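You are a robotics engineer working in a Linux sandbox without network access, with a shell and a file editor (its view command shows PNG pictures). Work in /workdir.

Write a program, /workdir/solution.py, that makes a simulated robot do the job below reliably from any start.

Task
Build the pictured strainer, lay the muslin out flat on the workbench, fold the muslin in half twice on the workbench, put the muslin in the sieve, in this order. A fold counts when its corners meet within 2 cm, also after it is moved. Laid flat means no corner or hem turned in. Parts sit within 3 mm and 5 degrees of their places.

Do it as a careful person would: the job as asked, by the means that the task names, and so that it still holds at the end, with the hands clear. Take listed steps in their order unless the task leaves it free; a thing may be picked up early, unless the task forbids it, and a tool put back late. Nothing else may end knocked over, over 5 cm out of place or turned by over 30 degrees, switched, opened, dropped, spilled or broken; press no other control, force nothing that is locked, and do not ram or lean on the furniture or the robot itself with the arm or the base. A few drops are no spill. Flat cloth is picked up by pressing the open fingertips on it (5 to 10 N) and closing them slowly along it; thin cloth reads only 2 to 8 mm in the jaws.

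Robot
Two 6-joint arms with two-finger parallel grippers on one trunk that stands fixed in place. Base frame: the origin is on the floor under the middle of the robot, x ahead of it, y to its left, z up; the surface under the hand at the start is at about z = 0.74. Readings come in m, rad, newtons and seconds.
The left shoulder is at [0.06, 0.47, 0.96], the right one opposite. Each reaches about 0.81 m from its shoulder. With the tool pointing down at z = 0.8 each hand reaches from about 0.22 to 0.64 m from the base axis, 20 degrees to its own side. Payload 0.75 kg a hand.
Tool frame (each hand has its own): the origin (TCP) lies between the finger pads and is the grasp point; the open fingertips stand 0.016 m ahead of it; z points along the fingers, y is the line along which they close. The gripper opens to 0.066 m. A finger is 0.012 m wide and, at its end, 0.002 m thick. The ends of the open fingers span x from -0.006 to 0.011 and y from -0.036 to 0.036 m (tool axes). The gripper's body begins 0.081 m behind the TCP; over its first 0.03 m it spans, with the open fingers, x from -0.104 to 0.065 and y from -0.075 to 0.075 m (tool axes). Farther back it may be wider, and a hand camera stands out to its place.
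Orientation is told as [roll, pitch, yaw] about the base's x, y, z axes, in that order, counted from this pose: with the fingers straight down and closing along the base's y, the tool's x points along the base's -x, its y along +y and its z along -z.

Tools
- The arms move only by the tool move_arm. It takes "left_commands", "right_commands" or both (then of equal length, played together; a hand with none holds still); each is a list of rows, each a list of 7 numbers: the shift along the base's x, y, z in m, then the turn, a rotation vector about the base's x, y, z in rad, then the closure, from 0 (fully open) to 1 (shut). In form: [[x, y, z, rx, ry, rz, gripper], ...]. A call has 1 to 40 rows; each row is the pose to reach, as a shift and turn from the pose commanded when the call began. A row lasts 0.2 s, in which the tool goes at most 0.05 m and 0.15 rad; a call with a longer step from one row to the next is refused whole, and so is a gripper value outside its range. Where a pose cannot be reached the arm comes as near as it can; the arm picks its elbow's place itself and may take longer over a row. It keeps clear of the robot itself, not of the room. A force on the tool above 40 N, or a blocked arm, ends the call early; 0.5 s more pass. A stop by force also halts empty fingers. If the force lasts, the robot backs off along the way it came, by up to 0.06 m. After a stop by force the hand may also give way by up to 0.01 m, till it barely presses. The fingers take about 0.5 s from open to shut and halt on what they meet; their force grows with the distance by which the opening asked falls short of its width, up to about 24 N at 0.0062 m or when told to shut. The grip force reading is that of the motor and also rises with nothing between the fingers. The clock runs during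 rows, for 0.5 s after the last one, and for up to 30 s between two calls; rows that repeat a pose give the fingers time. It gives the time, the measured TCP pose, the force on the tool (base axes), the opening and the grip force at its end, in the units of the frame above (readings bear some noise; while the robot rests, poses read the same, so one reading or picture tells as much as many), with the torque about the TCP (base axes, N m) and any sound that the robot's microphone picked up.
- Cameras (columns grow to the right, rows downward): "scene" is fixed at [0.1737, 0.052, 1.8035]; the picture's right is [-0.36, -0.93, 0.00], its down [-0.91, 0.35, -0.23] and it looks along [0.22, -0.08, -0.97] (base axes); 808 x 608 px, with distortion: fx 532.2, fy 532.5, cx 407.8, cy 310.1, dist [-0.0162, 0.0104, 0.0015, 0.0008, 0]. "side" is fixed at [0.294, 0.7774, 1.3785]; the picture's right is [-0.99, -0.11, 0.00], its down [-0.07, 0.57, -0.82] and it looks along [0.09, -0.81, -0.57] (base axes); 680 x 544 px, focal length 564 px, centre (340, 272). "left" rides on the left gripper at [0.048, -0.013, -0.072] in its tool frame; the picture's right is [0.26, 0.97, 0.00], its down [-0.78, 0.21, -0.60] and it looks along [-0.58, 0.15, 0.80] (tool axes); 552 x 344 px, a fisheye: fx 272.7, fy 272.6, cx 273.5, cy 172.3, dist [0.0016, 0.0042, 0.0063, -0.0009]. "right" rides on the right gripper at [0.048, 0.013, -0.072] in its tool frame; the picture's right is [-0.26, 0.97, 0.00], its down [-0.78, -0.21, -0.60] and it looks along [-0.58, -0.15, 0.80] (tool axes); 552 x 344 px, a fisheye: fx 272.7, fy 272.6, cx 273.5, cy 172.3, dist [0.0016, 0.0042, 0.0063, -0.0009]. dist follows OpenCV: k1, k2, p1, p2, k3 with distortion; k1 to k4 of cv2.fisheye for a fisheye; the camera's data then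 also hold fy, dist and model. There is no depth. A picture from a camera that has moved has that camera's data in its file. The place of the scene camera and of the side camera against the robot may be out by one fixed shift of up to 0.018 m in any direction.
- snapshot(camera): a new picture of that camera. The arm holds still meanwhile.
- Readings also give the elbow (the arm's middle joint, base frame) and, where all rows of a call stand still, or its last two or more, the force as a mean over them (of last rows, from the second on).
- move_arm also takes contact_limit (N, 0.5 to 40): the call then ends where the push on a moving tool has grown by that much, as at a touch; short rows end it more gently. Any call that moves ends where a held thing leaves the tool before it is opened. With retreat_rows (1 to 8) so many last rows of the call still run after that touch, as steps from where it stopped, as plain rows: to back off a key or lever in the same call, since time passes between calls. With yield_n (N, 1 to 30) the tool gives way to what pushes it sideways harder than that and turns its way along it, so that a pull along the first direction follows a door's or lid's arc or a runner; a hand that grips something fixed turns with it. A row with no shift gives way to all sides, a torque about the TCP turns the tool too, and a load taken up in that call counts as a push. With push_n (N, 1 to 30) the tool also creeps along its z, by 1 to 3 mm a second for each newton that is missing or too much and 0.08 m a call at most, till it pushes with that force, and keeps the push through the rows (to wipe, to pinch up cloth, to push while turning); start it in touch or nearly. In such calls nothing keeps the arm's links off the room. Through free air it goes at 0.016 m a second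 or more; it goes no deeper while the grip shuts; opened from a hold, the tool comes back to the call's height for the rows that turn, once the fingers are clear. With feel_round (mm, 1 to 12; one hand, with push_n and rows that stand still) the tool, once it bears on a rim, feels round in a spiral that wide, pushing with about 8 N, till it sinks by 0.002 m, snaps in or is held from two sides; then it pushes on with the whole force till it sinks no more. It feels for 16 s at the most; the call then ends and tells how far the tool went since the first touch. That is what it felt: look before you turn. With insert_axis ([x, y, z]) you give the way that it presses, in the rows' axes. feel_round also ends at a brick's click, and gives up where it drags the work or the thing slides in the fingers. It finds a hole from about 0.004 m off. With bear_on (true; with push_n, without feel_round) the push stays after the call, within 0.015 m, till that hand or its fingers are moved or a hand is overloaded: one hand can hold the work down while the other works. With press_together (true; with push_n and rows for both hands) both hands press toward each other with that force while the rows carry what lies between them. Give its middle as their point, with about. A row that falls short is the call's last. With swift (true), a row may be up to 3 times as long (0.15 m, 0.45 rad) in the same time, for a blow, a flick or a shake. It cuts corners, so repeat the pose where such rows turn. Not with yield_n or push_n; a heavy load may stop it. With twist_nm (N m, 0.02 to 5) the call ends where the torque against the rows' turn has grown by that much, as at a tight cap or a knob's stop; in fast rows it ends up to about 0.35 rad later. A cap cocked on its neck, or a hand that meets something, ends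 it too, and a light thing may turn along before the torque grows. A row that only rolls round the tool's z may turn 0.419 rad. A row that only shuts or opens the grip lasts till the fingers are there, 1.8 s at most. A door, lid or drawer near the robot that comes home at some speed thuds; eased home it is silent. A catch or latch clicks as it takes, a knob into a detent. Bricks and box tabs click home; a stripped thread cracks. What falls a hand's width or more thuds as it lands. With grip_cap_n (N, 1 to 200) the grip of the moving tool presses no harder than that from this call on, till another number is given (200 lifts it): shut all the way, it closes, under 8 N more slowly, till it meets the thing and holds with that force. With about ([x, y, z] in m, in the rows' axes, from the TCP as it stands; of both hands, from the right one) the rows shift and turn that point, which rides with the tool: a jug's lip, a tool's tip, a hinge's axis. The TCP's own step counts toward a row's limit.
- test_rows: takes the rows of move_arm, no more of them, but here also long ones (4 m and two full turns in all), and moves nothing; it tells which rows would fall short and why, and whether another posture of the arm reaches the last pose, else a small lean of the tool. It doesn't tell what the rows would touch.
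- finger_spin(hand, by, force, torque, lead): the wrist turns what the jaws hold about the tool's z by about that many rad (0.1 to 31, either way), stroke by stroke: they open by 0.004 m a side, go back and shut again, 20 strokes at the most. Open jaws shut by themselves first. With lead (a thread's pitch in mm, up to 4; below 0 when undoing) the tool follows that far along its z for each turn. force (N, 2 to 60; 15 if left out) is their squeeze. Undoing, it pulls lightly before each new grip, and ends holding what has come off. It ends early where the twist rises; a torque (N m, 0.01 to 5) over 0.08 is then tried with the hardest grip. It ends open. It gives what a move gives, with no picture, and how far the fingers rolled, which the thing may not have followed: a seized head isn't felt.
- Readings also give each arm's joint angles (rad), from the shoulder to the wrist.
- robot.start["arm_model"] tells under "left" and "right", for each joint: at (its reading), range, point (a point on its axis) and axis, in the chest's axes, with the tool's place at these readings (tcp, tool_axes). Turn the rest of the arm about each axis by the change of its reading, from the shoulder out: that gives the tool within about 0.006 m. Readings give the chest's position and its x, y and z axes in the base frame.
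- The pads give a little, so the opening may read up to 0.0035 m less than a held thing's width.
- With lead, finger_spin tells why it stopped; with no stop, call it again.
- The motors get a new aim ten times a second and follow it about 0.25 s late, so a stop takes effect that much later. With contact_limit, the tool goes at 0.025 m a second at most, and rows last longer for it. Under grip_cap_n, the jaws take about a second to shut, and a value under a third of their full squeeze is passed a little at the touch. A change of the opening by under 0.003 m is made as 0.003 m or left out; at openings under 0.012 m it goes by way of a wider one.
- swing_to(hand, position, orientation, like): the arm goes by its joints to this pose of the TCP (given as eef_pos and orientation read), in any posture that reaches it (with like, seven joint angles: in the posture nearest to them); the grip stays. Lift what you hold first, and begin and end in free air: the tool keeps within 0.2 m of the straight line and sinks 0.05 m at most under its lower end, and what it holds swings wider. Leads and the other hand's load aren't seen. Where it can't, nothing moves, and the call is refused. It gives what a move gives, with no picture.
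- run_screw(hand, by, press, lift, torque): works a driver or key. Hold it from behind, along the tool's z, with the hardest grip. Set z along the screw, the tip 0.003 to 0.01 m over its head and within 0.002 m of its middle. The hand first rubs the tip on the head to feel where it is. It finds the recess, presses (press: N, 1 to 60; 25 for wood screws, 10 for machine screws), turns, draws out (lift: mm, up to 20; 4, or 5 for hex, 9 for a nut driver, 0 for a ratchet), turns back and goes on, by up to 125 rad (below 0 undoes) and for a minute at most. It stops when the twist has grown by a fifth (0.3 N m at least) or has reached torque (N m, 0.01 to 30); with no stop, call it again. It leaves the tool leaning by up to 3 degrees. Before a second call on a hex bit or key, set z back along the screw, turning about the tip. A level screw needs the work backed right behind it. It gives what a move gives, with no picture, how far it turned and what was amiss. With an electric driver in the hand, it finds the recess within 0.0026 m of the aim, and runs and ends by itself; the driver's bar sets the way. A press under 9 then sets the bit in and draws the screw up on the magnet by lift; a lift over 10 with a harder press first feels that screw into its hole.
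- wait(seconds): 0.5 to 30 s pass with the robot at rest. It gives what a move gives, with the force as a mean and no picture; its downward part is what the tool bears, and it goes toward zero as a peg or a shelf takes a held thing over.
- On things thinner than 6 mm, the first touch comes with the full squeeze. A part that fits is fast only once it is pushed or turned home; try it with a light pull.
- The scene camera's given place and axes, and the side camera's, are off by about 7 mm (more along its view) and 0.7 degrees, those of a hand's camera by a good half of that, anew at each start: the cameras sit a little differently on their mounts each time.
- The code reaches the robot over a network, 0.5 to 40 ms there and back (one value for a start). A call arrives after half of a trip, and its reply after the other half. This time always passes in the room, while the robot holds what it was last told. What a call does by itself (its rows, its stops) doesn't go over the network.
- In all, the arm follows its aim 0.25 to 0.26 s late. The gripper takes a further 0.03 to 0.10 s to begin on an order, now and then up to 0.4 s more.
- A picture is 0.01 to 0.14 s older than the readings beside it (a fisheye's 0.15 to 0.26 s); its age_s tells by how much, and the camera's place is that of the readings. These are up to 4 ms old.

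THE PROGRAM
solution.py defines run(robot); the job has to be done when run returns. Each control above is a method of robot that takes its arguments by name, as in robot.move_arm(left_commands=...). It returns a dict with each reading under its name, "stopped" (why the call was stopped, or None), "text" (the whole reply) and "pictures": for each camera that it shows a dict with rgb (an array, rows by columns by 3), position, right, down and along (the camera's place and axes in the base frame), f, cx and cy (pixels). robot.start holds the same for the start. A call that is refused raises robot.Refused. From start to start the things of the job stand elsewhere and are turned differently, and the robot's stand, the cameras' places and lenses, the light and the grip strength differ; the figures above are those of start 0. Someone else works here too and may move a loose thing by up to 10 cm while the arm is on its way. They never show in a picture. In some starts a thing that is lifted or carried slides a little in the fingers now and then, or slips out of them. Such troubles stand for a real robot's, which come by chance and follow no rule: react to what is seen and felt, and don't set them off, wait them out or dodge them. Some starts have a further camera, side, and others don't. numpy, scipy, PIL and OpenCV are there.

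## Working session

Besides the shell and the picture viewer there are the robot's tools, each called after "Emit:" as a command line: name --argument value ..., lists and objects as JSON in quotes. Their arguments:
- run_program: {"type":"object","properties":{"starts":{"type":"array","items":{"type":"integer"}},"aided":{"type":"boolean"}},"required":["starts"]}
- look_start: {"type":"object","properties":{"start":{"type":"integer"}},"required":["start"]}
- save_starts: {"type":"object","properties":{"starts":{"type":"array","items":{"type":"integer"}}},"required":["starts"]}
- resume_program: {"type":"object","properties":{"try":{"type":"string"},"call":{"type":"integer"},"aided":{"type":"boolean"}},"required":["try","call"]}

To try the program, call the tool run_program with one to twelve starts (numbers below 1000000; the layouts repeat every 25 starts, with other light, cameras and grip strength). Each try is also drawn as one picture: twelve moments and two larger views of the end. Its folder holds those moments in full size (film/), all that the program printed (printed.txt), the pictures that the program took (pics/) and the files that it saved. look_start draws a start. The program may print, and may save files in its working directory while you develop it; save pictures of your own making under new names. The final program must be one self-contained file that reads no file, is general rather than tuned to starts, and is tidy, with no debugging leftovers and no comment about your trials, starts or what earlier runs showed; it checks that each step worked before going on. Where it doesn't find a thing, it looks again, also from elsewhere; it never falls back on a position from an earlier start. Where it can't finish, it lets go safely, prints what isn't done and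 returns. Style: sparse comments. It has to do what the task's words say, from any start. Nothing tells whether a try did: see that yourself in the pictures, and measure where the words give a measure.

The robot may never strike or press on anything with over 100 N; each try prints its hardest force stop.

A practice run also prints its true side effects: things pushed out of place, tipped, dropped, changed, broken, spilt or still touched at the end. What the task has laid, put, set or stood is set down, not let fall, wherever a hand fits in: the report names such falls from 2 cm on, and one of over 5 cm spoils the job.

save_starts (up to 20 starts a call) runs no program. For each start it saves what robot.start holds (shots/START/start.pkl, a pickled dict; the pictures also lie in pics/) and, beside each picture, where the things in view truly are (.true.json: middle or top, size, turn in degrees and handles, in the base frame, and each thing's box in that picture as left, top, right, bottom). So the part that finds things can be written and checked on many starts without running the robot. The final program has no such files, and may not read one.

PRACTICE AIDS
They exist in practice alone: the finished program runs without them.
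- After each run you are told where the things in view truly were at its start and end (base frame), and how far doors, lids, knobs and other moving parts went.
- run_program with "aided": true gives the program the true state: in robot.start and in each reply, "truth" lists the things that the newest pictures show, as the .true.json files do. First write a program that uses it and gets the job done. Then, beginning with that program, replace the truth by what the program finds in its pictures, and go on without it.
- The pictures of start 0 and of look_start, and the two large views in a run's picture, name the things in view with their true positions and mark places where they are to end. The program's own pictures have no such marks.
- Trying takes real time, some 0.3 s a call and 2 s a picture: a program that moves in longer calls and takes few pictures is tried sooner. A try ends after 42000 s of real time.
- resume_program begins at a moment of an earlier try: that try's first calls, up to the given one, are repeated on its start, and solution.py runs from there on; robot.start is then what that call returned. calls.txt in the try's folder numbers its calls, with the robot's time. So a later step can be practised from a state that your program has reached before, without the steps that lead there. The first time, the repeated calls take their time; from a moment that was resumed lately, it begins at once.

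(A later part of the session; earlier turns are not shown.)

```bash
cd /workdir && sed -n 1,420p src/fold.py
```

```text
class Pinch:
    """Where the fingertips press, counted from the hem inward; how much lower the outer one stands; the force;
    the inner one's share of the closing; and the least opening that tells of a good hold."""

    def __init__(self, outer, inner, lower, force=7.0, share=0.0, least=0.00115):
        self.inner, self.gap, self.rock = inner, inner - outer, -lower / (inner - outer)
        self.force, self.share, self.least = force, share, least


AT_HEM = [Pinch(-0.006, 0.024, 0.0006), Pinch(-0.007, 0.028, 0.0013), Pinch(-0.009, 0.038, 0.002)]
TOP_LAYER = [Pinch(0.01, depth, 0.0, 7.0, 0.5) for depth in (0.038, 0.044, 0.054)]
BOTH_LAYERS = [Pinch(-0.005, depth, lower, 11.0, least=0.0017) for depth, lower in ((0.035, 0.0016), (0.041, 0.0026))]
FOR_HEAP = [(1, AT_HEM, (0, -1)), (-1, TOP_LAYER, (1, 0)), (-1, TOP_LAYER, (1, 0)), (0, TOP_LAYER, (1, 0))]
FOR_STRIP, FOR_PACKET = [(1, TOP_LAYER, (-0.5, -1)), FOR_HEAP[1]], [(0, TOP_LAYER, (-1, 0.3))]
STRIP, PACKET = (SIDE + 0.005, SIDE / 2), (SIDE / 2 + 0.005,) * 2
GYRATION = 0.146
WIPES = [Pinch(depth - 0.064, depth, -0.004, 5.0) for depth in (0.108, 0.08, 0.058)]


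class Grip:
    """How a hand pinched the cloth: where, its lean, and its closing line's skew to the normal of the held edge."""

    def __init__(self, arm, T, p, e, normal):
        (yaw, tilt), bearing = yaw_and_tilt(T), arm.bearing(p)
        self.p, self.e, self.normal = p, e, normal
        self.skew = wrap(heading(e) - heading(normal))
        self.yaw, self.lean, self.rock = bearing + wrap(yaw - bearing) - self.skew, tilt @ toward(yaw), tilt @ toward(yaw + np.pi / 2)

    def face(self, normal):
        self.yaw, self.normal = self.yaw + wrap(heading(normal) - heading(self.normal)), normal

    def attitude(self, way=None):
        """Yaw and tilt that leave the cloth untwisted while it hangs, or while it runs from the fingers along a way."""
        if way is None:
            return self.yaw, self.lean * toward(self.yaw) + np.clip(self.skew, -1.2, 1.2) * turned(self.normal, np.pi / 2)
        skew = self.skew * np.sign(way @ self.normal)
        self.e = turned(way, np.clip(skew, -0.5, 0.5))
        return self.yaw + skew, turned(np.array([self.lean, self.rock]), self.yaw + skew)


class Scoop:
    """A hand slanting along the bench's edge, so that its lower finger can dip beside it and pass under a jutting corner.

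    The wrist may be nearly straight in this stance, so its joints are held still."""
    BITE, DROOP, STACK, ASKEW = 0.026, 0.009, 0.015, 0.35
    FINGER = np.array([[x * (0.0065 + 0.42 * back), y * (0.002 + 0.28 * back), -back] for x in (-1, 1) for y in (0, 1) for back in np.arange(0, 0.06, 0.002)])

    def __init__(self, arm, place, ahead, yaw, slant, roll):
        R = spin(2, yaw) @ spin(1, roll) @ rot([-slant, 0, 0]) @ DOWN
        self.arm, self.R, self.dip = arm, spin(2, heading(ahead)) @ R, min(-GAPE * R[2, 1] - self.STACK, self.DROOP - self.BITE * R[2, 2])
        finger, bite = self.FINGER @ R.T, (self.DROOP - self.dip) / R[2, 2]
        self.out, self.under = finger[finger[:, 2] < self.dip, 0].max() + 0.002, 0.012 + self.dip * R[1, 2] / R[2, 2]
        self.jut = 0.032 + 0.6 * max(self.out - 0.015, 0)
        self.q = arm.ik(self.placed(self.R, place - self.out * ahead, -self.dip))
        self.cost = 0.3 * self.out + 0.6 * max(self.out - 0.015, 0) - bite + 0.01 * (roll + abs(yaw - 0.6) - slant)
        self.angles = np.round([yaw, slant, roll], 2)

    @staticmethod
    def placed(R, xy, height, opening=GAPE):
        return frame(R, at(xy, BENCH + height) - R @ [0, opening / 2, TIP])

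    def pose(self, xy, height, opening=GAPE, eased=0.0):
        """The hand's pose with its lower fingertip at a place; as eased goes to 1 the wrist goes over into a well bent posture."""
        q = self.q.copy()
        roll, pitch = np.interp(eased, [0, 0.3, 1], [q[3], q[3], 0]), np.interp(eased, [0, 0.3, 1], [q[4], max(q[4], 0.25), 0.5])
        q[3:] = roll, pitch, q[3] + q[5] - roll
        for _ in range(10):
            q[:3] = (q + self.arm.ik(self.placed(self.arm.fk(q)[:3, :3], xy, height, opening)))[:3] / 2
        return self.arm.fk(q)

    def way_out(self, start, end, opening=GAPE):
        return [self.pose(p[:2], p[2], opening, t) for p, t in zip(np.linspace(start, end, 11), np.linspace(0, 1, 11))]


class Bench:
    """The free part of the bench: finds the muslin on it, and pinches, leads, drags and smooths it."""
    NEAR, FAR, EDGE, END = -0.232, 0.17, -0.12, -0.55
    BRINK = -0.241

    def __init__(self, job):
        self.job, self.rig = job, job.rig
        self.left, self.right = job.rig.arms
        self.bench = job.board @ inv(BOARD_FROM_STAND)
        self.ahead, self.leftward = self.bench[:2, 0], self.bench[:2, 1]
        self.plan = Plan(self.bench[:2, 3] + [-0.34, -0.66], self.bench[:2, 3] + [0.28, -0.02], 0.001)
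        u, w = self.local(self.plan.grid()).transpose(2, 0, 1)
        self.zone = (u > self.NEAR) & (u < self.FAR) & (w < self.EDGE) & (w > self.END)
        self.hands = Hands(self.rig, self.obstacles())
        self.home, self.grips, self.tolerance = self.choose_home(), {}, 0.009

    def world(self, uw):
        return apply(self.bench, at(uw, 0.0))[..., :2]

    def local(self, xy):
        return apply(inv(self.bench), at(xy, 0.0))[..., :2]

    def strainer(self):
        tall = SEAT - BOARD + SIEVE_TALL
        points = [square(SIEVE, z, STEP, n=16).points for z in (tall, tall - 0.024, tall - 0.048, 0.02)]
        points += [[[a * 0.1, b * 0.1, z] for a, b in CORNERS for z in np.arange(0.03, 0.11, 0.015)]]
        return apply(self.job.stand, np.vstack(points))

    def obstacles(self):
        around = [np.linspace([self.NEAR, self.END - 0.01, 0.045], [self.FAR, self.END - 0.01, 0.045], 30), np.linspace([-0.18, -0.06, 0.012], [-0.18, 0.18, 0.012], 16)]
        around += [np.linspace([self.FAR + 0.02 + 0.3 * z, self.END, z], [self.FAR + 0.02 + 0.3 * z, 0.1, z], 40) for z in (0.05, 0.12, 0.19, 0.26)]
        return np.vstack([self.strainer(), apply(self.bench, np.vstack(around))])

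    def choose_home(self):
        """Where the muslin's near left corner is to lie, so that both hands get to their places and the scene camera sees all of it."""
        u, w = np.meshgrid(np.arange(self.NEAR + 0.016, -0.16, 0.004), np.arange(self.END + SIDE + 0.052, self.EDGE - 0.02, 0.004))
        A = self.world(np.stack([u, w], -1).reshape(-1, 2))
        needs = (self.left, 0, 0.68), (self.left, SIDE * self.ahead, 0.775), (self.right, SIDE * self.ahead, 0.69)
        spare = np.min([reach - norm(A + d - arm.shoulder[:2]) for arm, d, reach in needs], 0)
        eye, top = self.rig.scene_pose[:3, 3], self.strainer()
        shadow = self.local(eye + (top - eye) * (BENCH - eye[2]) / (top - eye)[:, 2:])[:, 1].min()
        return A[np.argmax(np.minimum(spare, 0) - 0.1 * norm(A - self.world([-0.19, -0.18])) - np.maximum(0.25 - A[:, 0], 0)
                           - 0.3 * np.clip(w.ravel() + 0.015 - shadow, 0, 0.03))]

    def follow_strainer(self):
        sieve, seen = find_sieve(self.rig.look(None, 'strainer'), SEAT)
        print('strainer', round(seen, 2), mm(self.local(sieve[:2, 3])), round(np.degrees(flat(sieve)[2] - flat(self.bench)[2])))
        if seen > 0.4:
            self.job.stand = level(flat(sieve), BOARD)
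            self.hands.obstacles = self.obstacles()

    def make_room(self):
        """Pushes the strainer a little back on its board, by the socket of its near right leg, if the left hand has to lean past it."""
        arm, stand = self.right, self.job.stand
        way = unit(stand[:3, 0] + stand[:3, 1])
        length = min((0.048 - self.local(stand[:2, 3])[0]) / (way[:2] @ self.ahead), 0.1)
        if length > 0.015 and norm(self.home + 0.15 * self.ahead - self.left.shoulder[:2]) > 0.685:
            socket = apply(stand, [-SOCKET, -SOCKET, 0.02]) - 0.0135 * way
            path = [arm.hold(socket + d * way + z * UP, lean=lean) for d, z, lean in ((-0.06, 0.22, 0.3), (-0.04, 0.12, 0.97), (-0.02, 0.03, 0.97), (-0.012, 0, 0.97))]
            self.rig.go(arm, *path, grip=1 - 0.02 / GAPE)
            self.rig.go(arm, arm.hold(socket + length * way, lean=0.97), step=0.006, gain=0)
            self.rig.go(arm, *path[::-1], self.job.rest(arm))
            self.follow_strainer()
            self.home = self.choose_home()

    def silhouette(self, view, height):
        clear = creamy(view) * (1 - cover(view, self.strainer()))
        mask = largest((self.plan.draw(view, BENCH + height, clear) > 0.5) & self.zone)
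        bare = self.plan.draw(view, BENCH + height, green(view))
        return Patch(self.plan, mask, np.maximum(bare, ~self.zone)) if mask is not None and mask.sum() > 2000 else None

    def see(self, tag='', height=0.003):
        """The muslin from the scene camera, or from the right hand's if something hides a part of it."""
        patch = self.silhouette(self.rig.look(None, tag), height)
        if patch is None or np.sum(~patch.free) > 30:
            middle = self.home + SIDE / 2 * (self.ahead - self.leftward)
            self.rig.go(self.right, peer(self.right, at(middle - 0.1 * toward(self.right.bearing(middle)), BENCH + 0.47), at(middle, BENCH)), step=0.048, grip=0.0)
            patch = self.silhouette(self.rig.look(self.right, 'overview'), height) or patch
        if patch is None:
            raise Failure('the muslin is not on the free part of the bench')
        return patch

    def close_up(self, arm, xy, tag='above'):
        view, plan = self.rig.look(arm, tag), Plan(xy - 0.06, xy + 0.06, 0.0005)
        cloth, bare = (plan.draw(view, BENCH + 0.002, layer * (1 - fingers(view))) for layer in (creamy(view), green(view)))
        mask = largest((cloth > 0.5) & (self.local(plan.grid())[..., 0] > self.BRINK + 0.004))
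        return Patch(plan, mask, bare) if mask is not None and mask.sum() > 400 else None

    @staticmethod
    def cleared(view, places, share):
        """Whether cloth is left on no more than about this share of a grid of places."""
        pixels = view.project(at(places, BENCH + 0.002))
        print('  left behind', round(sample(creamy(view), pixels).mean(), 2), round(sample(green(view), pixels).mean(), 2))
        return sample((1 - share) * creamy(view) - share * green(view), pixels).mean() < 0.05

    def wish(self, arm, xy, height, yaw=None, lean=0.25, **options):
        """Fingertips over a place, leaning a little away from the other hand."""
        yaw = arm.bearing(xy) if yaw is None else yaw
        return Wish(at(xy, BENCH + height), yaw, lean * np.cos(yaw - self.facing(arm, xy)) * toward(yaw), **options)

    def facing(self, arm, xy):
        return heading(toward(arm.bearing(xy)) - 0.5 * arm.side * self.leftward)

    def visit(self, poses, height=0.07, **options):
        """Takes empty hands to poses, over the top of whatever is in the way."""
        routes = {}
        for arm, T in poses.items():
            a, b = arm.tip, tip_of(T)
            path = self.local(a + np.linspace(0, 1, 20)[:, None] * (b - a))
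            z = BENCH + (0.22 if np.any((path[:, 1] > -0.15) & (path[:, 0] > -0.2)) else height) * (norm((b - a)[:2]) > 0.06)
            routes[arm] = [at(a, max(a[2], z)), at(b, max(b[2], z))], T
        return self.hands.travel(routes, 0.048, **options)

    def withdraw(self, *arms):
        spots = {self.left: self.world([-0.25, 0.11]), self.right: self.world([-0.15, -0.58])}
        poses = self.hands.stances({arm: self.wish(arm, spots[arm], 0.25) for arm in arms or self.rig.arms})
        self.visit(poses, 0.1, grip=0.2)
        for arm, T in poses.items():
            if not arm.synced:
                self.rig.swing(arm, T)

    def aim(self, T, corner, depth):
        """T shifted to where the inner finger is to press near a corner, and the closing line into the cloth."""
        e = T[:2, 1] * np.sign(T[:2, 1] @ corner.inward + 1e-9)
        return shifted(T, at(corner.p + depth * unit(corner.inward + e) - tip_of(T)[:2], 0.0)), at(e, 0.0)

    def grasps(self, corners, how):
        def work(T, corner):
            T, e = self.aim(T, corner, depth)
            return [shifted(rocked(T, e, how.rock), -d * e) for d in (how.gap / 2, how.share * how.gap)]

        wishes, depth = {}, how.inner
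        for arm, c in corners.items():
            turn = np.clip(c.slant, -0.7, 0.7)
            p, facing = c.p + 0.7 * depth * turned(c.inward, turn / 2), self.facing(arm, c.p)
            yaw = facing + wrap(heading(c.inward) + turn - np.pi / 2 - facing, np.pi)
            wishes[arm] = self.wish(arm, p, 0, yaw, 0.0, level=True, turns=(-1.05 - turn, 1.05 - turn), flip=True, work=lambda T, c=c: work(T, c))
        return {arm: self.aim(T, corners[arm], depth) for arm, T in self.hands.stances(wishes, True).items()}

    def can_pinch(self, corners, how=AT_HEM[0]):
        try:
            return bool(self.grasps(corners, how))
        except Failure:
            return False

    def stroke(self, grasps, how, gaps, lift):
        """Presses the fingertips down while they shut or open through these gaps, one of them staying where it is."""
        gaps = np.r_[[gaps[0]] * 4, gaps, [gaps[-1]] * 3]
        poses = {arm: [shifted(rocked(T, e, how.rock), (g / 2 + how.share * (how.gap - g)) * (how.rock * UP - e)) for g in gaps] for arm, (T, e) in grasps.items()}
        self.rig.move({arm: [shifted(way[0], z * UP) for z in (0.02, 0.004)] for arm, way in poses.items()}, 0.02, grip=1 - gaps[0] / GAPE)
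        poses = {arm: [shifted(way[0], 0.002 * UP), *way[1:]] for arm, way in poses.items()}
        push = np.r_[0, 0, 0.2, 0.55, np.ones(len(gaps) - 5), 0.3][:, None] * -how.force * UP
        self.rig.play(poses, {arm: 1 - gaps / GAPE for arm in poses}, {arm: push for arm in poses}, dogged=True)
        self.rig.move({arm: [shifted(way[-1], lift * UP)] for arm, way in poses.items()}, 0.014, dogged=True, gain=0)

    def pinch(self, corners, how, box):
        """Finds each corner again from close by and pinches it; gives the corners as found."""
        grasps, found = self.grasps(corners, how), {}
        self.visit({arm: shifted(T, 0.03 * UP - 0.02 * at(T[:2, 2], 0.0) - 0.7 * how.inner * e) for arm, (T, e) in grasps.items()}, grip=0.2)
        for arm, corner in corners.items():
            near = self.close_up(arm, corner.p + 0.02 * corner.inward)
            found[arm] = near.confirm(corner, 0.012 if corner.turn == np.pi / 2 else 0.006) if near else corner
            T, e = grasps[arm] = self.aim(grasps[arm][0], found[arm], how.inner)
            offset = near.align(box, 0.012)[0] - box[0] if near and box is not None else 0
            self.grips[arm] = Grip(arm, T, tip_of(T)[:2] - offset, e[:2], turned(corner.inward, corner.slant))
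        self.stroke(grasps, how, np.linspace(how.gap, 0, 7), 0.016)
        dev_pinch(self, grasps, how)
        return found

    @staticmethod
    def holds(arm, least=0.0006):
        return arm.grip == 1 and arm.width > least

    def take(self, corners, ways, box=None):
        for how in ways:
            if self.can_pinch(corners, how):
                corners = {arm: c for arm, c in self.pinch(corners, how, box).items() if not self.holds(arm, how.least)}
                if not corners:
                    return
                self.release(*corners)
        raise Slip

    def release(self, *arms):
        """Opens the hands away from the cloth, so that its tips fall outward. A hem between two hands is slackened first, or it would snap back."""
        if len(arms) > 1 and all(map(self.holds, arms)):
            self.rig.play({arm: [shifted(arm.pose, 0.0015 * unit(self.rig.other(arm).tip - arm.tip))] * 2 for arm in arms}, gain=0)
        plans = {}
        for arm in arms:
            outward, slant = at(unit(arm.pose[:2, 1]), 0.0) * -np.sign(arm.pose[:2, 1] @ self.grips[arm].e), abs(arm.pose[2, 1])
            track = np.array([(4, 0), (8, 0), (8, 0), (12, 10), (15, 40)]) + slant * np.array([(0, 5), (0, 10), (15, 12), (20, 0), (20, 0)])
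            plans[arm] = [shifted(arm.pose, d * outward + z * UP) for d, z in track / 1000]
        self.rig.play(plans, {arm: [1 - 0.024 / GAPE] * 5 for arm in arms}, gain=0, dogged=True)

    def slide(self, places, gap=0.064, turn=0.0):
        """Presses the right hand's fingertips on the cloth and slides it over the bench through some places, turning evenly on the way."""
        arm, start = self.right, places[0]
        steps = np.vstack([start] + [np.linspace(a, b, int(norm(b - a) / 0.013) + 2) for a, b in zip(places, places[1:])] + [places[-1]] * 2)
        moves = np.diff(steps, axis=0, prepend=[start])
        turns = turn * np.cumsum(norm(moves)) / (norm(moves).sum() + 1e-6)

        def way(T):
            return [level([*p, a]) @ level([*-start, 0]) @ T for p, a in zip(steps, turns)]

        T = self.hands.stances({arm: self.wish(arm, start, 0.001, heading(self.ahead) + 0.3 - turn, 0.0, level=True, turns=(-0.6, 1.2), work=lambda T: way(T)[::-2])})[arm]
        self.visit({arm: shifted(T, 0.04 * UP)}, grip=1 - gap / GAPE)
        self.rig.go(arm, shifted(T, 0.002 * UP), step=0.015)
        self.rig.play({arm: way(T)}, forces={arm: [-2 * UP, *at(150 * moves[1:-1], -5.0), -UP]}, dogged=True)
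        if turn:
            self.rig.play({arm: [shifted(way(T)[-1], at(np.clip(places[-1] - arm.tip[:2], -0.01, 0.01), 0.0))] * 2}, forces={arm: [-4 * UP, -UP]}, dogged=True)
        print('  slide', len(places), mm(self.local(places[-1]) - self.local(start)), round(np.degrees(turn)), 'miss', mm(self.local(arm.tip[:2]) - self.local(places[-1])))
        self.rig.go(arm, shifted(way(T)[-1], 0.04 * UP), step=0.015, dogged=True, gain=0)

    def lead(self, tracks, way=None, step=0.035, **options):
        """Leads hands that hold cloth through places over the bench; at the end the cloth hangs, or runs along a way."""
        ends = self.hands.stances({arm: Wish(track[-1] + BENCH * UP, *self.grips[arm].attitude(way)) for arm, track in tracks.items()})
        paths = self.hands.route({arm: ([p + BENCH * UP for p in track[:-1]], ends[arm]) for arm, track in tracks.items()})
        strainer = self.strainer()
        room = min(gap_to(between(A, B, t), strainer) for arm, path in paths.items() for A, B in zip([arm.pose, *path], path) for t in (0.33, 0.67, 1))
        if room < 0:
            print('  ROOM', mm(room))
        if room < -0.008 or self.rig.move(paths, step, gain=0.8 * (len(tracks) < 2), **options)['stopped'] or not all(map(self.holds, tracks)):
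            raise Slip
        for _ in range(2):
            if any(not arm.synced and apart(arm.pose, T)[0] > 0.008 for arm, T in ends.items()) and way is not None:
                print('  again', *[mm(apart(arm.pose, T)[0]) for arm, T in ends.items()])
                self.rig.move({arm: [T] for arm, T in ends.items()}, step, gain=0.1)

    def draw(self, starts, along, track, way=None, step=0.03):
        """Leads hands from their starts through steps along a direction and up."""
        self.lead({arm: [p + at(d * along, h) for d, h in track] for arm, p in starts.items()}, way, step)

    def hoist(self, places):
        """Lifts the held cloth to hang from some places, and lets it come to rest."""
        self.lead({arm: [at(arm.tip, max(arm.tip[2] - BENCH, 0.03)), at(0.6 * arm.tip + 0.4 * p, 0.7 * p[2]), p] for arm, p in places.items()}, rest=4)

    def put_down(self):
        """Draws whatever still hangs from a hand out over the bench toward home, and lets go."""
        arms, diagonal = [arm for arm in self.rig.arms if self.holds(arm)], unit(self.ahead - self.leftward)
        if any(arm.tip[2] > BENCH + 0.045 for arm in arms):
            arm, other = arms[-1], self.rig.other(arms[-1])
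            self.rig.jaws({other: 0.04})
            self.withdraw(other)
            track = [arm.tip + 0.05 * UP] + [at(self.home + d * diagonal, BENCH + h) for d, h in ((0.24, 0.37), (0.24, 0.3), (0.04, 0.04))]
            self.hands.travel({arm: (track, self.hands.stances({arm: self.wish(arm, self.home + 0.022 * diagonal, 0.015)})[arm])}, 0.035)
            arms = [arm]
        if arms:
            self.release(*arms)
        self.withdraw()


class Folder(Bench):
    def pair(self, first, second, hand):
        """Corners for the left and the right hand; hand is 1 if the cloth lies to the left of the edge between them."""
        return {self.left: first.slanted(hand * np.pi / 4), self.right: second.slanted(-hand * np.pi / 4)}

    def take_edge(self, corners, box=None, ways=AT_HEM):
        self.take(corners, ways, box)
        for grip in self.grips.values():
            grip.face(np.sign(corners[self.left].slant) * self.ahead)

    def stretch(self):
        """Draws the hanging cloth taut, moving the right hand out until it trails its command; gives the span to keep."""
        arm, start = self.right, self.right.pose
        room = min(self.local(arm.tip)[1] - self.END - 0.03, 0.36 - norm(self.left.tip - arm.tip))
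        for d in np.arange(0.02, room, 0.02):
            self.rig.go(arm, shifted(start, at(-d * self.leftward, 0.0)), step=0.014, gain=0)
            lag = d + (arm.pose - start)[:2, 3] @ self.leftward
            DEV.setdefault('lags', []).append(int(mm(lag)))
            if not all(map(self.holds, self.rig.arms)):
                raise Slip
            if lag > 0.006:
                break
        print('  stretch', DEV.pop('lags', ''), mm(norm(self.left.tip - arm.tip)))
        return norm(self.left.tip - arm.tip) - 0.004

    def lay(self):
        """Hangs the cloth from both hands and draws it out over the bench toward the robot."""
        first, length = at(self.home + 0.02 * self.ahead - 0.012 * self.leftward, 0.0), SIDE - 0.018
        far = max([length] + [d for d in length + np.arange(0, 0.07, 0.005) if norm(first[:2] + d * self.ahead - self.left.shoulder[:2]) < 0.8
                              and self.local(first)[0] + d < self.FAR - 0.03])
        top, across = first + at(far * self.ahead, length + 0.025), at(-self.leftward, 0.0)
        self.hoist({self.left: top, self.right: top + np.clip(norm(self.left.tip - self.right.tip), 0.19, 0.21) * across})
        span, short = self.stretch(), at(self.left.tip - top, 0.0)
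        dev_hang(self)
        track = first + np.array([short + at((far - 0.01) * self.ahead, length), at(0.025 * self.ahead, 0.024), 0.012 * UP])
        self.lead({self.left: track, self.right: track + (span - np.array([[0], [0.006], [0.01]])) * across}, self.ahead, 0.03)

    def drape(self, places):
        """Draws the lower half of the cloth up over the bench's edge; from these places it would hang down to home."""
        out = self.NEAR - 0.024 - self.local(self.home)[0]
        self.hoist({arm: p + at(out * self.ahead, 0.025) for arm, p in places.items()})
        track = [(out, -0.06), (0.05, -0.075), (0.11, -0.09), (SIDE / 2 + 0.012, -0.095), (SIDE / 2 + 0.004, 0.01 - SIDE / 2)]
        self.draw(places, self.ahead, track, None, 0.025)

    def spread(self, hand, ways, side):
        """Lays a heap out by the corner at home and the one furthest to a side, or by that one alone if hand is 0.

        Whichever corner hung lowest lies furthest away afterwards."""
        print('  spread', hand)
        for attempt in range(4):
            patch = self.see('heap', 0.01)
            corners = patch.corners()
            first = max(corners, key=lambda c: c.p @ (0.5 * self.leftward - 0.85 * self.ahead) + 0.012 * c.turn)
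            seconds = sorted(corners, key=lambda c: -self.local(c.p) @ side - 0.004 * c.turn)
            if not hand:
                self.take({self.right: seconds[0]}, ways)
                self.rig.go(self.right, shifted(self.right.pose, 0.06 * UP))
                break
            for second in seconds[:3 if attempt > 1 and norm(first.p - self.home) < 0.035 else 1]:
                if self.can_pinch(self.pair(first, second, hand), ways[0]):
                    self.take_edge(self.pair(first, second, hand), None, ways)
                    return self.lay()
            shift = self.home - first.p + 0.02 * first.inward
            shift -= max(self.local(patch.rim + shift)[:, 1].max() + 0.004 - self.EDGE, 0) * self.leftward
            if not attempt and norm(shift) > 0.03:
                start = patch.middle + (0.1 * patch.area / SIDE ** 2 - 0.01) * unit(shift)
                self.slide([start, start + shift], 0.045)
            else:
                self.slide([first.p + 0.022 * first.inward, self.home + 0.012 * (self.ahead - self.leftward)], 0.013)
            self.withdraw(self.right)

    def shove(self, middle, area, shift, turn, lead):
        """Slides and turns the cloth, pressing so far beside its middle that it follows as one piece; gives where points go."""
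        def moved(p, t=1.0):
            return middle + t * turned(shift, (t - 1) * turn / 2) + turned(p - middle, t * turn)

        aside = GYRATION * area * turn / (norm(shift) + 1e-6)
        start = middle + turned(np.array([lead, -aside]), heading(shift) - turn / 2)
        self.slide([moved(start, t) for t in np.linspace(0, 1, 2 + int(abs(turn) / 0.2))], np.clip(np.sqrt(area) - 2 * abs(aside) - 0.05, 0.02, 0.064), turn + 1e-6)
        return moved

    @property
    def berth(self):
        return self.home + max(self.NEAR + 0.024 - self.local(self.home)[0], 0.004) * self.ahead

    def way_home(self, patch, box, anchor):
        """The shift of the cloth's middle and the turn that square it up, with a point of it at home."""
        turn = wrap(heading(self.ahead - self.leftward) - heading(box[2] - box[0]))
        goal = self.berth - max(self.local(self.berth + turned(patch.rim - anchor, turn))[:, 1].max() + 0.008 - self.EDGE, 0) * self.leftward
        return goal + turned(patch.middle - anchor, turn) - patch.middle, turn

    def bring_home(self, patch, box):
        """Slides and turns the cloth till the box's first corner is at home; gives its new silhouette and box."""
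        for _ in range(7):
```

```bash
cd /workdir && sed -n 420,800p src/fold.py
```

```text
        for _ in range(7):
            shift, turn = self.way_home(patch, box, patch.tips(box)[0].p)
            if norm(shift) < 0.01 and abs(turn) < 0.06:
                break
            step = turn / np.ceil(abs(turn) / 0.9 + 1e-6)
            least = GYRATION * np.sqrt(patch.area) * abs(step) / 0.37
            shifts = max(norm(shift) * (step == turn), least) * toward(heading(shift) + np.arange(24) * np.pi / 12).T
            u, w = self.local(patch.middle + shifts[:, None] + turned(patch.rim[::5] - patch.middle, step)).T
            crowding = np.maximum([w - self.EDGE, self.END - w, u - self.FAR, self.BRINK - 0.085 - u], 0).max((0, 1))
            self.shove(patch.middle, patch.area, shifts[np.argmin(norm(shifts - shift) + 4 * crowding)], step, 0.06 - 0.03 * abs(step))
            self.withdraw(self.right)
            patch = self.see('moved')
            box = patch.square(turned(unit(box[0] - box[2]), step))
            print('  moved', round(patch.area / SIDE ** 2, 2), mm(self.local(box[0]) - self.local(self.home)), round(np.degrees(self.way_home(patch, box, box[0])[1])))
        return patch, box

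    def iron(self, patch, box, depth):
        """Lets so much of the cloth hang over the bench's edge and draws it home by its far hem; that undoes tucks and pleats."""
        normal = unit((box[2:] - box[:2]).mean(0))
        hem, (shift, turn) = patch.tip(box[2:].mean(0), -normal).p, self.way_home(patch, box, box[0])
        length = np.percentile((hem - patch.rim) @ normal, 85)
        end = patch.middle + shift + turned(hem - 0.035 * normal - patch.middle, turn)
        first = shift + (self.BRINK + min(SIDE - 0.045, max(length - 0.025, SIDE - 0.075)) - 0.035 - self.local(end)[0]) * self.ahead
        start = hem - 0.035 * normal
        if norm(first) > 0.015:
            start = self.shove(patch.middle, patch.area, first, np.clip(turn, *np.array([-7, 7]) * norm(first)), 0.03)(start)
        out = min(self.BRINK + max(length - depth, 0.085) - 0.035, self.local(start)[0])
        self.slide([start, *self.world([[u, self.local(end)[1]] for u in (out, out, self.local(self.berth)[0] + SIDE - 0.035)])])

    def edge_from_home(self, patch, box, hand):
        """The corners at the ends of the near or of the left side, if the hands can pinch them."""
        tips = patch.tips(box)
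        corners = self.pair(tips[0], tips[hand], hand)
        return corners if self.local(np.array([tips[0].p, tips[hand].p]))[:, 0].min() > self.NEAR + 0.004 and self.can_pinch(corners) else None

    def flatten(self, first):
        """Works on the muslin until it lies flat; gives its near corners and its box."""
        spreads = itertools.chain(first, itertools.cycle(FOR_HEAP))
        tried, last, limit = set(), np.inf, 0.011
        for _ in range(60):
            patch = self.see('state')
            box, share = patch.square(self.leftward - self.ahead), patch.area / SIDE ** 2
            faults = np.maximum(patch.flaws(box) - 0.005, [patch.bluntness(tip) for tip in patch.tips(box)])
            dev_state(self, patch, box, faults)
            near, smooth = faults[:2].max(), share > 0.9 and faults.max() < limit
            corners = smooth and self.edge_from_home(patch, box, 1)
            if corners:
                return corners, box
            if 0.02 < near < last - 0.008:
                tried &= {'turn'}
            last, limit = near, min(limit + 0.001 * (faults.max() < 0.025), 0.018)
            with contextlib.suppress(Slip):
                if smooth and 'home' not in tried:
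                    tried.add('home')
                    self.bring_home(patch, box)
                elif share > 0.8 and np.sum(self.local(patch.rim)[:, 0] < self.NEAR + 0.002) > 25:
                    print('  pull')
                    self.shove(patch.middle, patch.area, 0.05 * self.ahead, 0.0, 0.07)
                elif share > 0.58 and near > 0.009 and 'iron' not in tried:
                    tried.add('iron')
                    print('  iron')
                    self.iron(patch, box, min(0.05 + 1.6 * near, 0.12))
                elif share < 0.64:
                    tried = set()
                    self.spread(*next(spreads))
                elif near > limit and 'wipe' not in tried:
                    tried.add('wipe')
                    for tip, fault in zip(patch.tips(box), faults[:2]):
                        if fault > limit:
                            print('  wipe')
                            self.wipe(tip, WIPES[1 + int(fault < 0.03):])
                elif share > 0.9 and max(faults.max(), limit) < 0.016:
                    limit = 0.016
                elif faults[2:].max() > limit and 'turn' not in tried:
                    tried = {'turn'}
                    print('  turn')
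                    self.bring_home(patch, np.roll(box, 1 if faults[3] > faults[2] else -1, 0))
                else:
                    tried = set()
                    self.relay(patch, box, faults)
            self.put_down()
        raise Failure('the muslin does not lie flat')

    def relay(self, patch, box, faults):
        """Lays the cloth out anew by its best side, which is first turned to be the near or the left one."""
        first, hand = min(itertools.product((0, 1, -1), (1, -1)), key=lambda way: faults[way[0]] + faults[sum(way)] + 0.012 * abs(way[0]))
        print('  relay', first, 'A' if hand > 0 else 'B')
        corners = not first and self.edge_from_home(patch, box, hand) or self.edge_from_home(*self.bring_home(patch, np.roll(box, -first, 0)), hand)
        if not corners:
            return self.spread(1, AT_HEM)
        self.take_edge(corners)
        self.lay()

    def lay_half(self, runs, width):
        """Drapes the cloth until its lower half lies square and smooth on the bench; gives the corners of that half."""
        goal = self.berth + np.array([[0, 0], [width, 0], [width, 0.1], [0, 0.1]]) @ [-self.leftward, self.ahead]
        heights = SIDE - np.array([0.022, 0.016])
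        for k in range(5):
            self.drape({arm: at(self.home - runs[arm] * self.leftward, h) for arm, h in zip(self.rig.arms, heights)})
            patch = self.silhouette(self.rig.look(None, 'half'), 0.003)
            if patch is None:
                raise Slip
            hem = patch.align(goal, 0.04, 0.04, (3, 0, 1))
            tips = [patch.confirm(Corner(p, unit(self.ahead - arm.side * self.leftward)), 0.03) for arm, p in zip(self.rig.arms, hem)]
            flaws = patch.flaws(hem + [[0], [0], [0.1], [0.1]] * unit(hem[3] - hem[0]), 0.07)[:2]
            leads = ([tip.p for tip in tips] - goal[:2]) @ self.ahead
            dev_half(self, tips, flaws, leads)
            if max(flaws.max(), np.ptp(leads), -leads.min(), self.local(tips[0].p)[1] - self.EDGE + 0.017) < 0.014 + 0.002 * k:
                break
            heights -= np.clip(0.6 * leads, -0.02, 0.02)
        return dict(zip(self.rig.arms, tips)), unit(hem[[1, 3]] - hem[0])

    def land(self, tips, axes, insets, span, early):
        """Brings the hands down near the lower half's corners, watching them; gives how far each was dragged along on the way."""
        seen = []
        for d, h in (0.03, 0.036), (0.011, 0.01), (0, 0):
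            spots = {arm: tip.p + insets[arm] @ axes - early[arm] * (d / 0.03) ** 0.5 * axes[1] for arm, tip in tips.items()}
            excess = max(norm(spots[self.left] - spots[self.right]) - span, 0) / 2 * axes[0]
            self.draw({arm: at(p + arm.side * excess, 0.012) for arm, p in spots.items()}, axes[1], [(d, h)], axes[1], 0.01 + 0.4 * d)
            for arm, tip in tips.items():
                near = self.close_up(arm, tip.p + 0.02 * tip.inward, 'land' if d else 'held')
                tips[arm] = near.confirm(tip, 0.02 + d / 6) if near else tip
            seen.append([tip.p @ axes[1] for tip in tips.values()])
        print('  land', *mm(np.diff(seen, axis=0)).T)
        return dict(zip(tips, np.subtract(seen[0], seen[-1])))

    def first_fold(self, corners, box):
        """Lifts the near edge, lays the lower half of the cloth down and sets the held corners on its corners."""
        self.take_edge(corners, box)
        runs, width = {arm: (grip.p - box[0]) @ unit(box[1] - box[0]) for arm, grip in self.grips.items()}, norm(box[1] - box[0])
        insets = {self.left: [runs[self.left] / 2 - 0.001, 0.018], self.right: [(runs[self.right] - width) / 2 + 0.001, 0.015]}
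        span, early = norm(self.left.tip - self.right.tip) + 0.004, {self.left: 0.0, self.right: 0.005}
        for _ in range(3):
            dragged = [arm for arm, d in self.land(*self.lay_half(runs, width), insets, span, early).items() if d > 0.011]
            if not dragged:
                break
            early.update({arm: early[arm] + 0.007 for arm in dragged})
        dev_held(self)
        self.release(self.left, self.right)
        dev_tips(self, 'raw1')
        self.withdraw()

    def folded(self, size, first, slack=0.0):
        """The cloth's silhouette and box, if it lies neatly folded to this size."""
        patch = self.see('folded', 0.005)
        box = patch.quad(first)
        misfit, flaws = norm(np.roll(box, -1, 0) - box) - size * 2, patch.flaws(box)
        print('  folded', mm(misfit), mm(flaws))
        if max(np.abs(misfit).max(), flaws[0] - 0.005, flaws[1]) > self.tolerance + slack:
            raise Slip
        return patch, box

    def split(self, arm):
        """Whether the upper layer's corner has flopped forward, into what should be the shadow of the raised end."""
        view, inner = self.rig.look(arm, 'split'), -np.sign(arm.pose[2, 1])
        light = sample(np.float32(view.rgb).mean(-1), view.project(apply(arm.pose, at(np.mgrid[0.025:0.05:0.001, 0:0.1:0.001].T * [1, inner], 0.012))))
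        print('  split', np.mean(light[15:30] > 0.88 * np.percentile(light[40:], 85)).round(2))
        return np.mean(light[15:30] > 0.88 * np.percentile(light[40:], 85)) > 0.2

    def second_fold(self):
        """Lays the right end of the strip over on its left end."""
        arm = self.right
        for ways in (BOTH_LAYERS, BOTH_LAYERS[1:], BOTH_LAYERS[1:]):
            patch, box = self.folded(STRIP, self.leftward - self.ahead)
            along, normal = unit(box[1] - box[0]), turned(unit(box[2] - box[1]), np.pi / 2)
            self.take({arm: patch.tip(box[1] + 0.066 * unit(box[2] - box[1]), normal)}, ways, box)
            p = self.grips[arm].p
            grip = self.grips[arm]
            tilt = 0.85 * np.sign(toward(grip.yaw + grip.skew + np.pi / 2) @ along)
            grip.rock += tilt
            for step in (0.02, 0.044), (0.08, 0.044):
                self.draw({arm: at(p, 0.0)}, -along, [step], along, 0.015)
                dev_wings(self, 'raised', along)
            self.split(arm)
            grip.rock -= tilt
            self.draw({arm: at(p, 0.0)}, -along, [(0.135, 0.032)], along, 0.015)
            dev_wings(self, 'rolled', along)
            if self.cleared(self.rig.look(arm, 'rolled'), box[1] + np.mgrid[0.015:0.05:0.002, 0.005:0.065:0.002].T @ unit(box[[0, 2]] - box[1]), 0.1):
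                break
            self.draw({arm: at(p, 0.0)}, -along, [(0.1, 0.042), (0.05, 0.048), (0, 0.012)], along, 0.015)
            self.put_down()
        else:
            raise Slip
        spot = ((box[1] - p) @ along + 0.007) * along + cross(along, p - box[1]) * unit(box[3] - box[0])
        seen, stub = self.silhouette(self.rig.look(None, 'stub'), 0.003), box[[0, 0, 3, 3]] + [[0], [0.1], [0.1], [0]] * along
        stub = seen.align(stub, 0.025, 0.04, (2, 3, 0)) if seen else stub
        print('  stub', mm(self.local(stub[0]) - self.local(box[0])))
        for d, h in (0.04, 0.016), (0.012, 0.014), (0, 0.012), (0, 0):
            self.draw({arm: at(stub[0] + spot, 0.02)}, along, [(d, h)], along, 0.01 + 0.4 * d)
            near = h and self.close_up(arm, stub[0] + spot, 'land')
            stub = near.align(stub, 0.015) if near else stub
        dev_wings(self, 'held2', along)
        self.release(arm)
        dev_tips(self, 'raw2')
        box = self.comb(stub[[0, 0, 3, 3]] + [[0], [SIDE / 2], [SIDE / 2], [0]] * unit(stub[1] - stub[0]))
        dev_tips(self, 'comb')
        box = self.smooth_packet(box)
        dev_tips(self, 'wiped')
        self.comb(box, 0.105)

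    def see_packet(self, box, tag='packet'):
        self.withdraw(self.right)
        view = self.rig.look(None, tag)
        patch = self.silhouette(view, 0.005)
        for reach in (0.025, 0.01) if patch else ():
            box = patch.align(box, reach, 0.1, (1, 2, 3))
        return view, box

    def comb(self, box, depth=0.09):
        """Lets the packet's loose corners hang over the bench's edge and draws them back, so that turned-in ones fall open."""
        turn = wrap(heading(self.ahead) - heading(box[2] - box[0]))
        if abs(turn) > 0.3:
            box = self.shove(box.mean(0), (SIDE / 2) ** 2, -0.025 * self.ahead - 0.035 * self.leftward, turn, 0.015)(box)
        box = self.see_packet(box, 'turned')[1]
        start, tip = box[2] + 0.055 * unit(box[0] - box[2]), self.local(box[0])[0]
        self.slide([start + (u - tip) * self.ahead for u in (tip, *[self.BRINK - depth] * 3, self.BRINK + 0.03)])
        return self.see_packet(box + (self.BRINK + 0.03 - tip) * self.ahead, 'combed')[1]

    def smooth_packet(self, box):
        """Strokes the upper half out to its two loose corners; one that is flipped back shows by its shadow."""
        for k in range(4):
            view, box = self.see_packet(box)
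            along, away = axes = unit(box[[1, 3]] - box[0])
            places = box[0] + np.mgrid[0:SIDE / 2:0.001, 0:SIDE / 2:0.001].T @ axes
            light = ndimage.gaussian_filter(sample(np.float32(view.rgb).mean(-1), view.project(at(places, BENCH + 0.006))), 1.5)
            shade = (light < 0.92 * ndimage.grey_closing(light, 21))[:, 22:110]
            near, far = shade[16:60].sum() > 300, shade[70:122].sum() > 350
            print('  shade', shade[16:60].sum(), shade[70:122].sum(), '#', view.number)
            if k == 2 or (k and not near and not far):
                return box
            if far:
                self.wipe(Corner(box[3], turned(-away, 0.55)), WIPES)
            if near or not k:
                self.wipe(Corner(box[0] + 0.008 * away, turned(along, 0.45)), WIPES)

    def wipe(self, corner, strokes):
        """Pins the cloth with one finger and strokes it toward a corner with the other."""
        for how in [how for how in strokes if self.can_pinch({self.right: corner}, how)]:
            grasps = self.grasps({self.right: corner}, how)
            self.visit({arm: shifted(T, 0.045 * UP) for arm, (T, e) in grasps.items()}, grip=0.8)
            self.stroke(grasps, how, np.linspace(0.013, how.gap, 7), 0.045)

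    def plan_scoop(self, w):
        """The best way to scoop under a hem that crosses the bench's edge at w."""
        arm, angles = self.left, np.mgrid[0.1:0.91:0.1, 0.52:0.95:0.07, 0:0.65:0.08].reshape(3, -1).T
        scoops = sorted((Scoop(arm, self.world([self.BRINK, w - 0.01]), self.ahead, *a) for a in angles), key=lambda scoop: scoop.cost)
        for spare, scoop in itertools.product((0.003, -0.002, -0.007), scoops):
            outer, inner = self.world([[self.BRINK - scoop.out - spare, w + d] for d in (0.016, -scoop.under)])
            poses = scoop.way_out(*self.lookout(w))[::-1]
            poses += [scoop.pose(outer, -scoop.dip), scoop.pose(inner, -scoop.dip), scoop.pose(inner - 0.01 * self.leftward, 0.006, 0)]
            body = np.vstack([apply(T, HAND_CORNERS[16:]) for T in poses[-3:]])
            if (body[:, 0].min() > 0.11 and np.all((body[:, 2] > BENCH + 0.011) | (self.local(body)[:, 0] < self.BRINK - 0.012))
                    and np.all(scoop.q - arm.errors > LOW + 0.05) and scoop.q[3] + scoop.q[5] < 0
                    and min(gap_to(T, self.hands.obstacles) for T in poses) > 0.002 and dev_count() and self.rig.allows(arm, poses)):
                print('  stance', spare, scoop.angles, mm([scoop.out, scoop.dip, scoop.under]), scoop.q[3:].round(2), DEV.pop('count', 0))
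                return scoop
        raise Failure('there is no room to pick the folded muslin up')

    def lookout(self, w):
        """Where the left hand sees the bench's edge at w from, and a place above that."""
        return at(self.world([self.BRINK - 0.006, w + 0.05]), 0.03), at(self.world([self.BRINK + 0.015, w + 0.03]), 0.1)

    def see_brink(self, w):
        """Where the left hand's camera has a hem that crosses the bench's edge near w."""
        view, (u, v) = self.rig.look(self.left, 'brink'), np.mgrid[0.002:0.008:0.0005, 0.03:-0.06:-0.0005]
        cloth = sample(np.float32(creamy(view)), view.project(at(self.world(np.stack([self.BRINK + u, w + v], -1)), BENCH + 0.001)))
        hem = np.argmax(np.cumsum(0.5 - cloth.mean(0)))
        print('  brink', mm(v[0, hem]), '#', view.number)
        return np.array([self.BRINK, w + v[0, hem]]) if 16 < hem < 110 else None

    def jut(self, box, goal):
        """Slides the packet till its loose corners jut over the bench's edge, pressing so far off its middle that they come to lead."""
        for _ in range(4):
            turn = wrap(Scoop.ASKEW + heading(self.ahead - self.leftward) - heading(box[2] - box[0]))
            turn = np.clip(turn, *np.array([-8, 8]) * norm(goal - box[0]))
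            moved = self.shove(box.mean(0), (SIDE / 2) ** 2, goal - turned(box[0] - box.mean(0), turn) - box.mean(0), turn, 0.015)
            box = self.see_packet(moved(box), 'jut')[1]
            dev_jut(self, box[0], goal, box)
            if np.all(np.abs(self.local(box[0]) - self.local(goal)) < [0.004, 0.01]):
                break
        return box

    def pick_up(self):
        w = min(self.local(self.home)[1], self.EDGE - 0.048)
        scoop = self.plan_scoop(w)
        for thickest in 0.0055, 0.007, 0.01, 0.01:
            patch, box = self.folded(PACKET, 0.3 * self.leftward - self.ahead, 0.008)
            box = self.jut(patch.align(box, 0.01, 0.1, (1, 2, 3)), self.world([self.BRINK - scoop.jut, w - scoop.jut * scoop.ASKEW]))
            way_out = scoop.way_out(*self.lookout(w))
            self.visit({self.left: way_out[-1]}, grip=0.0)
            self.rig.play({self.left: way_out[::-1]})
            spot = self.see_brink(w)
            if spot is not None and self.scoop(scoop, spot, unit(box[2] - box[0]), thickest):
                return
            self.rig.play({self.left: way_out})
            self.withdraw(self.left)
            self.slide([box.mean(0) + d * self.ahead for d in (0.015, 0.085)])
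            self.withdraw(self.right)
            dev_tips(self, 'back')
        raise Slip

    def scoop(self, scoop, spot, inward, thickest):
        """Takes the four loose corners by their faces, with one finger passing under them; lets go again if they are missed or bunched."""
        arm, out, dip, under = self.left, scoop.out, scoop.dip, scoop.under
        track = [(out, -0.03, 0.015, GAPE)] + [(out, -0.012, h, GAPE) for h in (0.003, -0.012, -dip)]
        track += [(out - 0.005, d, -dip, GAPE) for d in np.linspace(-0.003, under, 3)]
        track += [(out - 0.005 * (1 - t), under + 0.01 * t, (dip + 0.009) * t - dip, GAPE - 0.034 * t) for t in np.linspace(0, 1, 6)]
        track += [(*track[-1][:3], gap) for gap in (0.026, 0.02, 0.013, 0.006, 0, 0, 0)]
        poses = [scoop.pose(self.world(spot - [u, d]), h, gap) for u, d, h, gap in track]
        self.rig.play({arm: poses[:7]}, gain=0, dogged=True)
        dev_low(self, spot)
        self.rig.play({arm: poses[7:]}, {arm: [1 - row[3] / GAPE for row in track[7:]]}, gain=0, dogged=True)
        dev_scooped(self)
        self.grips[arm] = grip = Grip(arm, arm.pose, arm.tip[:2], -unit(arm.pose[:2, 1]), inward)
        lift = [scoop.pose(grip.p + t * t * 0.04 * inward, 0.009 + t * 0.041, 0.0) for t in (0.25, 0.5, 0.75, 1)]
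        self.rig.play({arm: lift + lift[-1:]}, gain=0, dogged=True)
        beneath = self.world(spot + np.mgrid[0.003:0.013:0.001, -0.035:-0.005:0.001].T)
        if self.holds(arm) and arm.width < thickest and self.cleared(self.rig.look(arm, 'lifted'), beneath, 0.5):
            self.rig.play({arm: scoop.way_out(at(grip.p + 0.04 * inward, 0.05), at(grip.p + 0.05 * inward, 0.13), 0.0)})
            return True
        self.rig.play({arm: lift[::-1] + poses[-1:]}, gain=0, dogged=True)
        self.rig.play({arm: [poses[k] for k in (12, 12, 11, 1, 0)]}, {arm: [0.3] * 5}, gain=0, dogged=True)
        return False

    def carry(self):
        """Lifts the packet by its loose corners and lays it in the sieve, with the hand slanting as it did when it took them."""
        arm, length, mesh = self.left, SIDE / np.sqrt(2) - 0.028, SEAT + MESH - BENCH
        way = unit(self.ahead - self.leftward)
        way = max(unit(np.array(CORNERS) @ self.job.stand[:2, :2].T), key=lambda d: d @ way)
        self.draw({arm: at(arm.tip, 0.0)}, way, [(0.01, length), (0, mesh + length + 0.06)], None, 0.025)
        dev_tips(self, 'up')
        self.grips[arm].face(way)
        end = at(self.job.stand[:2, 3] - (length / 2 - 0.026) * way - 0.006 * turned(way, np.pi / 2) - 0.01 * self.leftward - 0.015 * self.ahead, mesh)
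        self.draw({arm: end}, way, [(length + 0.012, length + 0.06), (length + 0.012, length + 0.02)])
        side(self.rig, 'hang')
        self.draw({arm: end}, way, [(length + 0.008, length), (length - 0.02, length - 0.012), (0.35 * length, 0.5 * length), (0.008, 0.035)], way, 0.02)
        e, down = at(-unit(arm.pose[:2, 1]), 0.0), end + (BENCH + 0.01) * UP - arm.tip
        T = shifted(rocked(arm.pose, e, np.arcsin(-arm.pose[2, 1]) - 0.6), down)
        self.rig.go(arm, T, step=0.012)
        self.rig.look(arm, 'laid')
        dev_tips(self, 'down')
        track = np.array([(0, 0), (0, 0), (10, 2), (22, 8), (32, 18), (36, 50)]) / 1000
        self.rig.play({arm: [shifted(T, h * UP - d * e - 0.01 * T[:3, 1]) for d, h in track]}, {arm: [1 - 0.02 / GAPE] * len(track)}, gain=0, dogged=True)

    def in_sieve(self):
        """Whether the packet lies inside the sieve's rim, still folded."""
        view = self.rig.look(None, 'final')
        grid = np.mgrid[-0.13:0.13:0.001, -0.13:0.13:0.001].T
        mask = largest(sample(creamy(view), view.project(at(apply(self.job.stand, at(grid, 0.0)), SEAT + MESH + 0.01))) * (np.abs(grid).max(-1) < SIEVE) > 0.5)
        print('  in sieve', mask is not None and (round(mask.sum() * 4e-6 / SIDE ** 2, 2), np.sum(mask & (np.abs(grid).max(-1) > SIEVE - 0.002))))
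        return mask is not None and 0.8 < mask.sum() * 4e-6 / SIDE ** 2 < 1.2 and np.sum(mask & (np.abs(grid).max(-1) > SIEVE - 0.002)) < 150

    def work(self):
        """Flattens, folds and stows the muslin, and begins again wherever it has come undone."""
        self.make_room()
        self.withdraw()
        first = []
        for _ in range(8):
            try:
                self.job.done = 1
                corners, box = self.flatten(first)
                self.job.done, first = 2, FOR_STRIP
                self.first_fold(corners, box)
                self.second_fold()
                dev_tips(self, 'fold2')
                self.job.done, first = 3, FOR_PACKET
                self.pick_up()
                self.carry()
                self.withdraw()
                dev_tips(self, 'end')
                if self.in_sieve():
                    return
                raise Failure('the muslin does not lie folded in the sieve')
            except Slip as slip:
                failed(slip)
                self.tolerance += 0.001
                self.put_down()
                self.follow_strainer()
        raise Failure('the muslin keeps coming undone')
```

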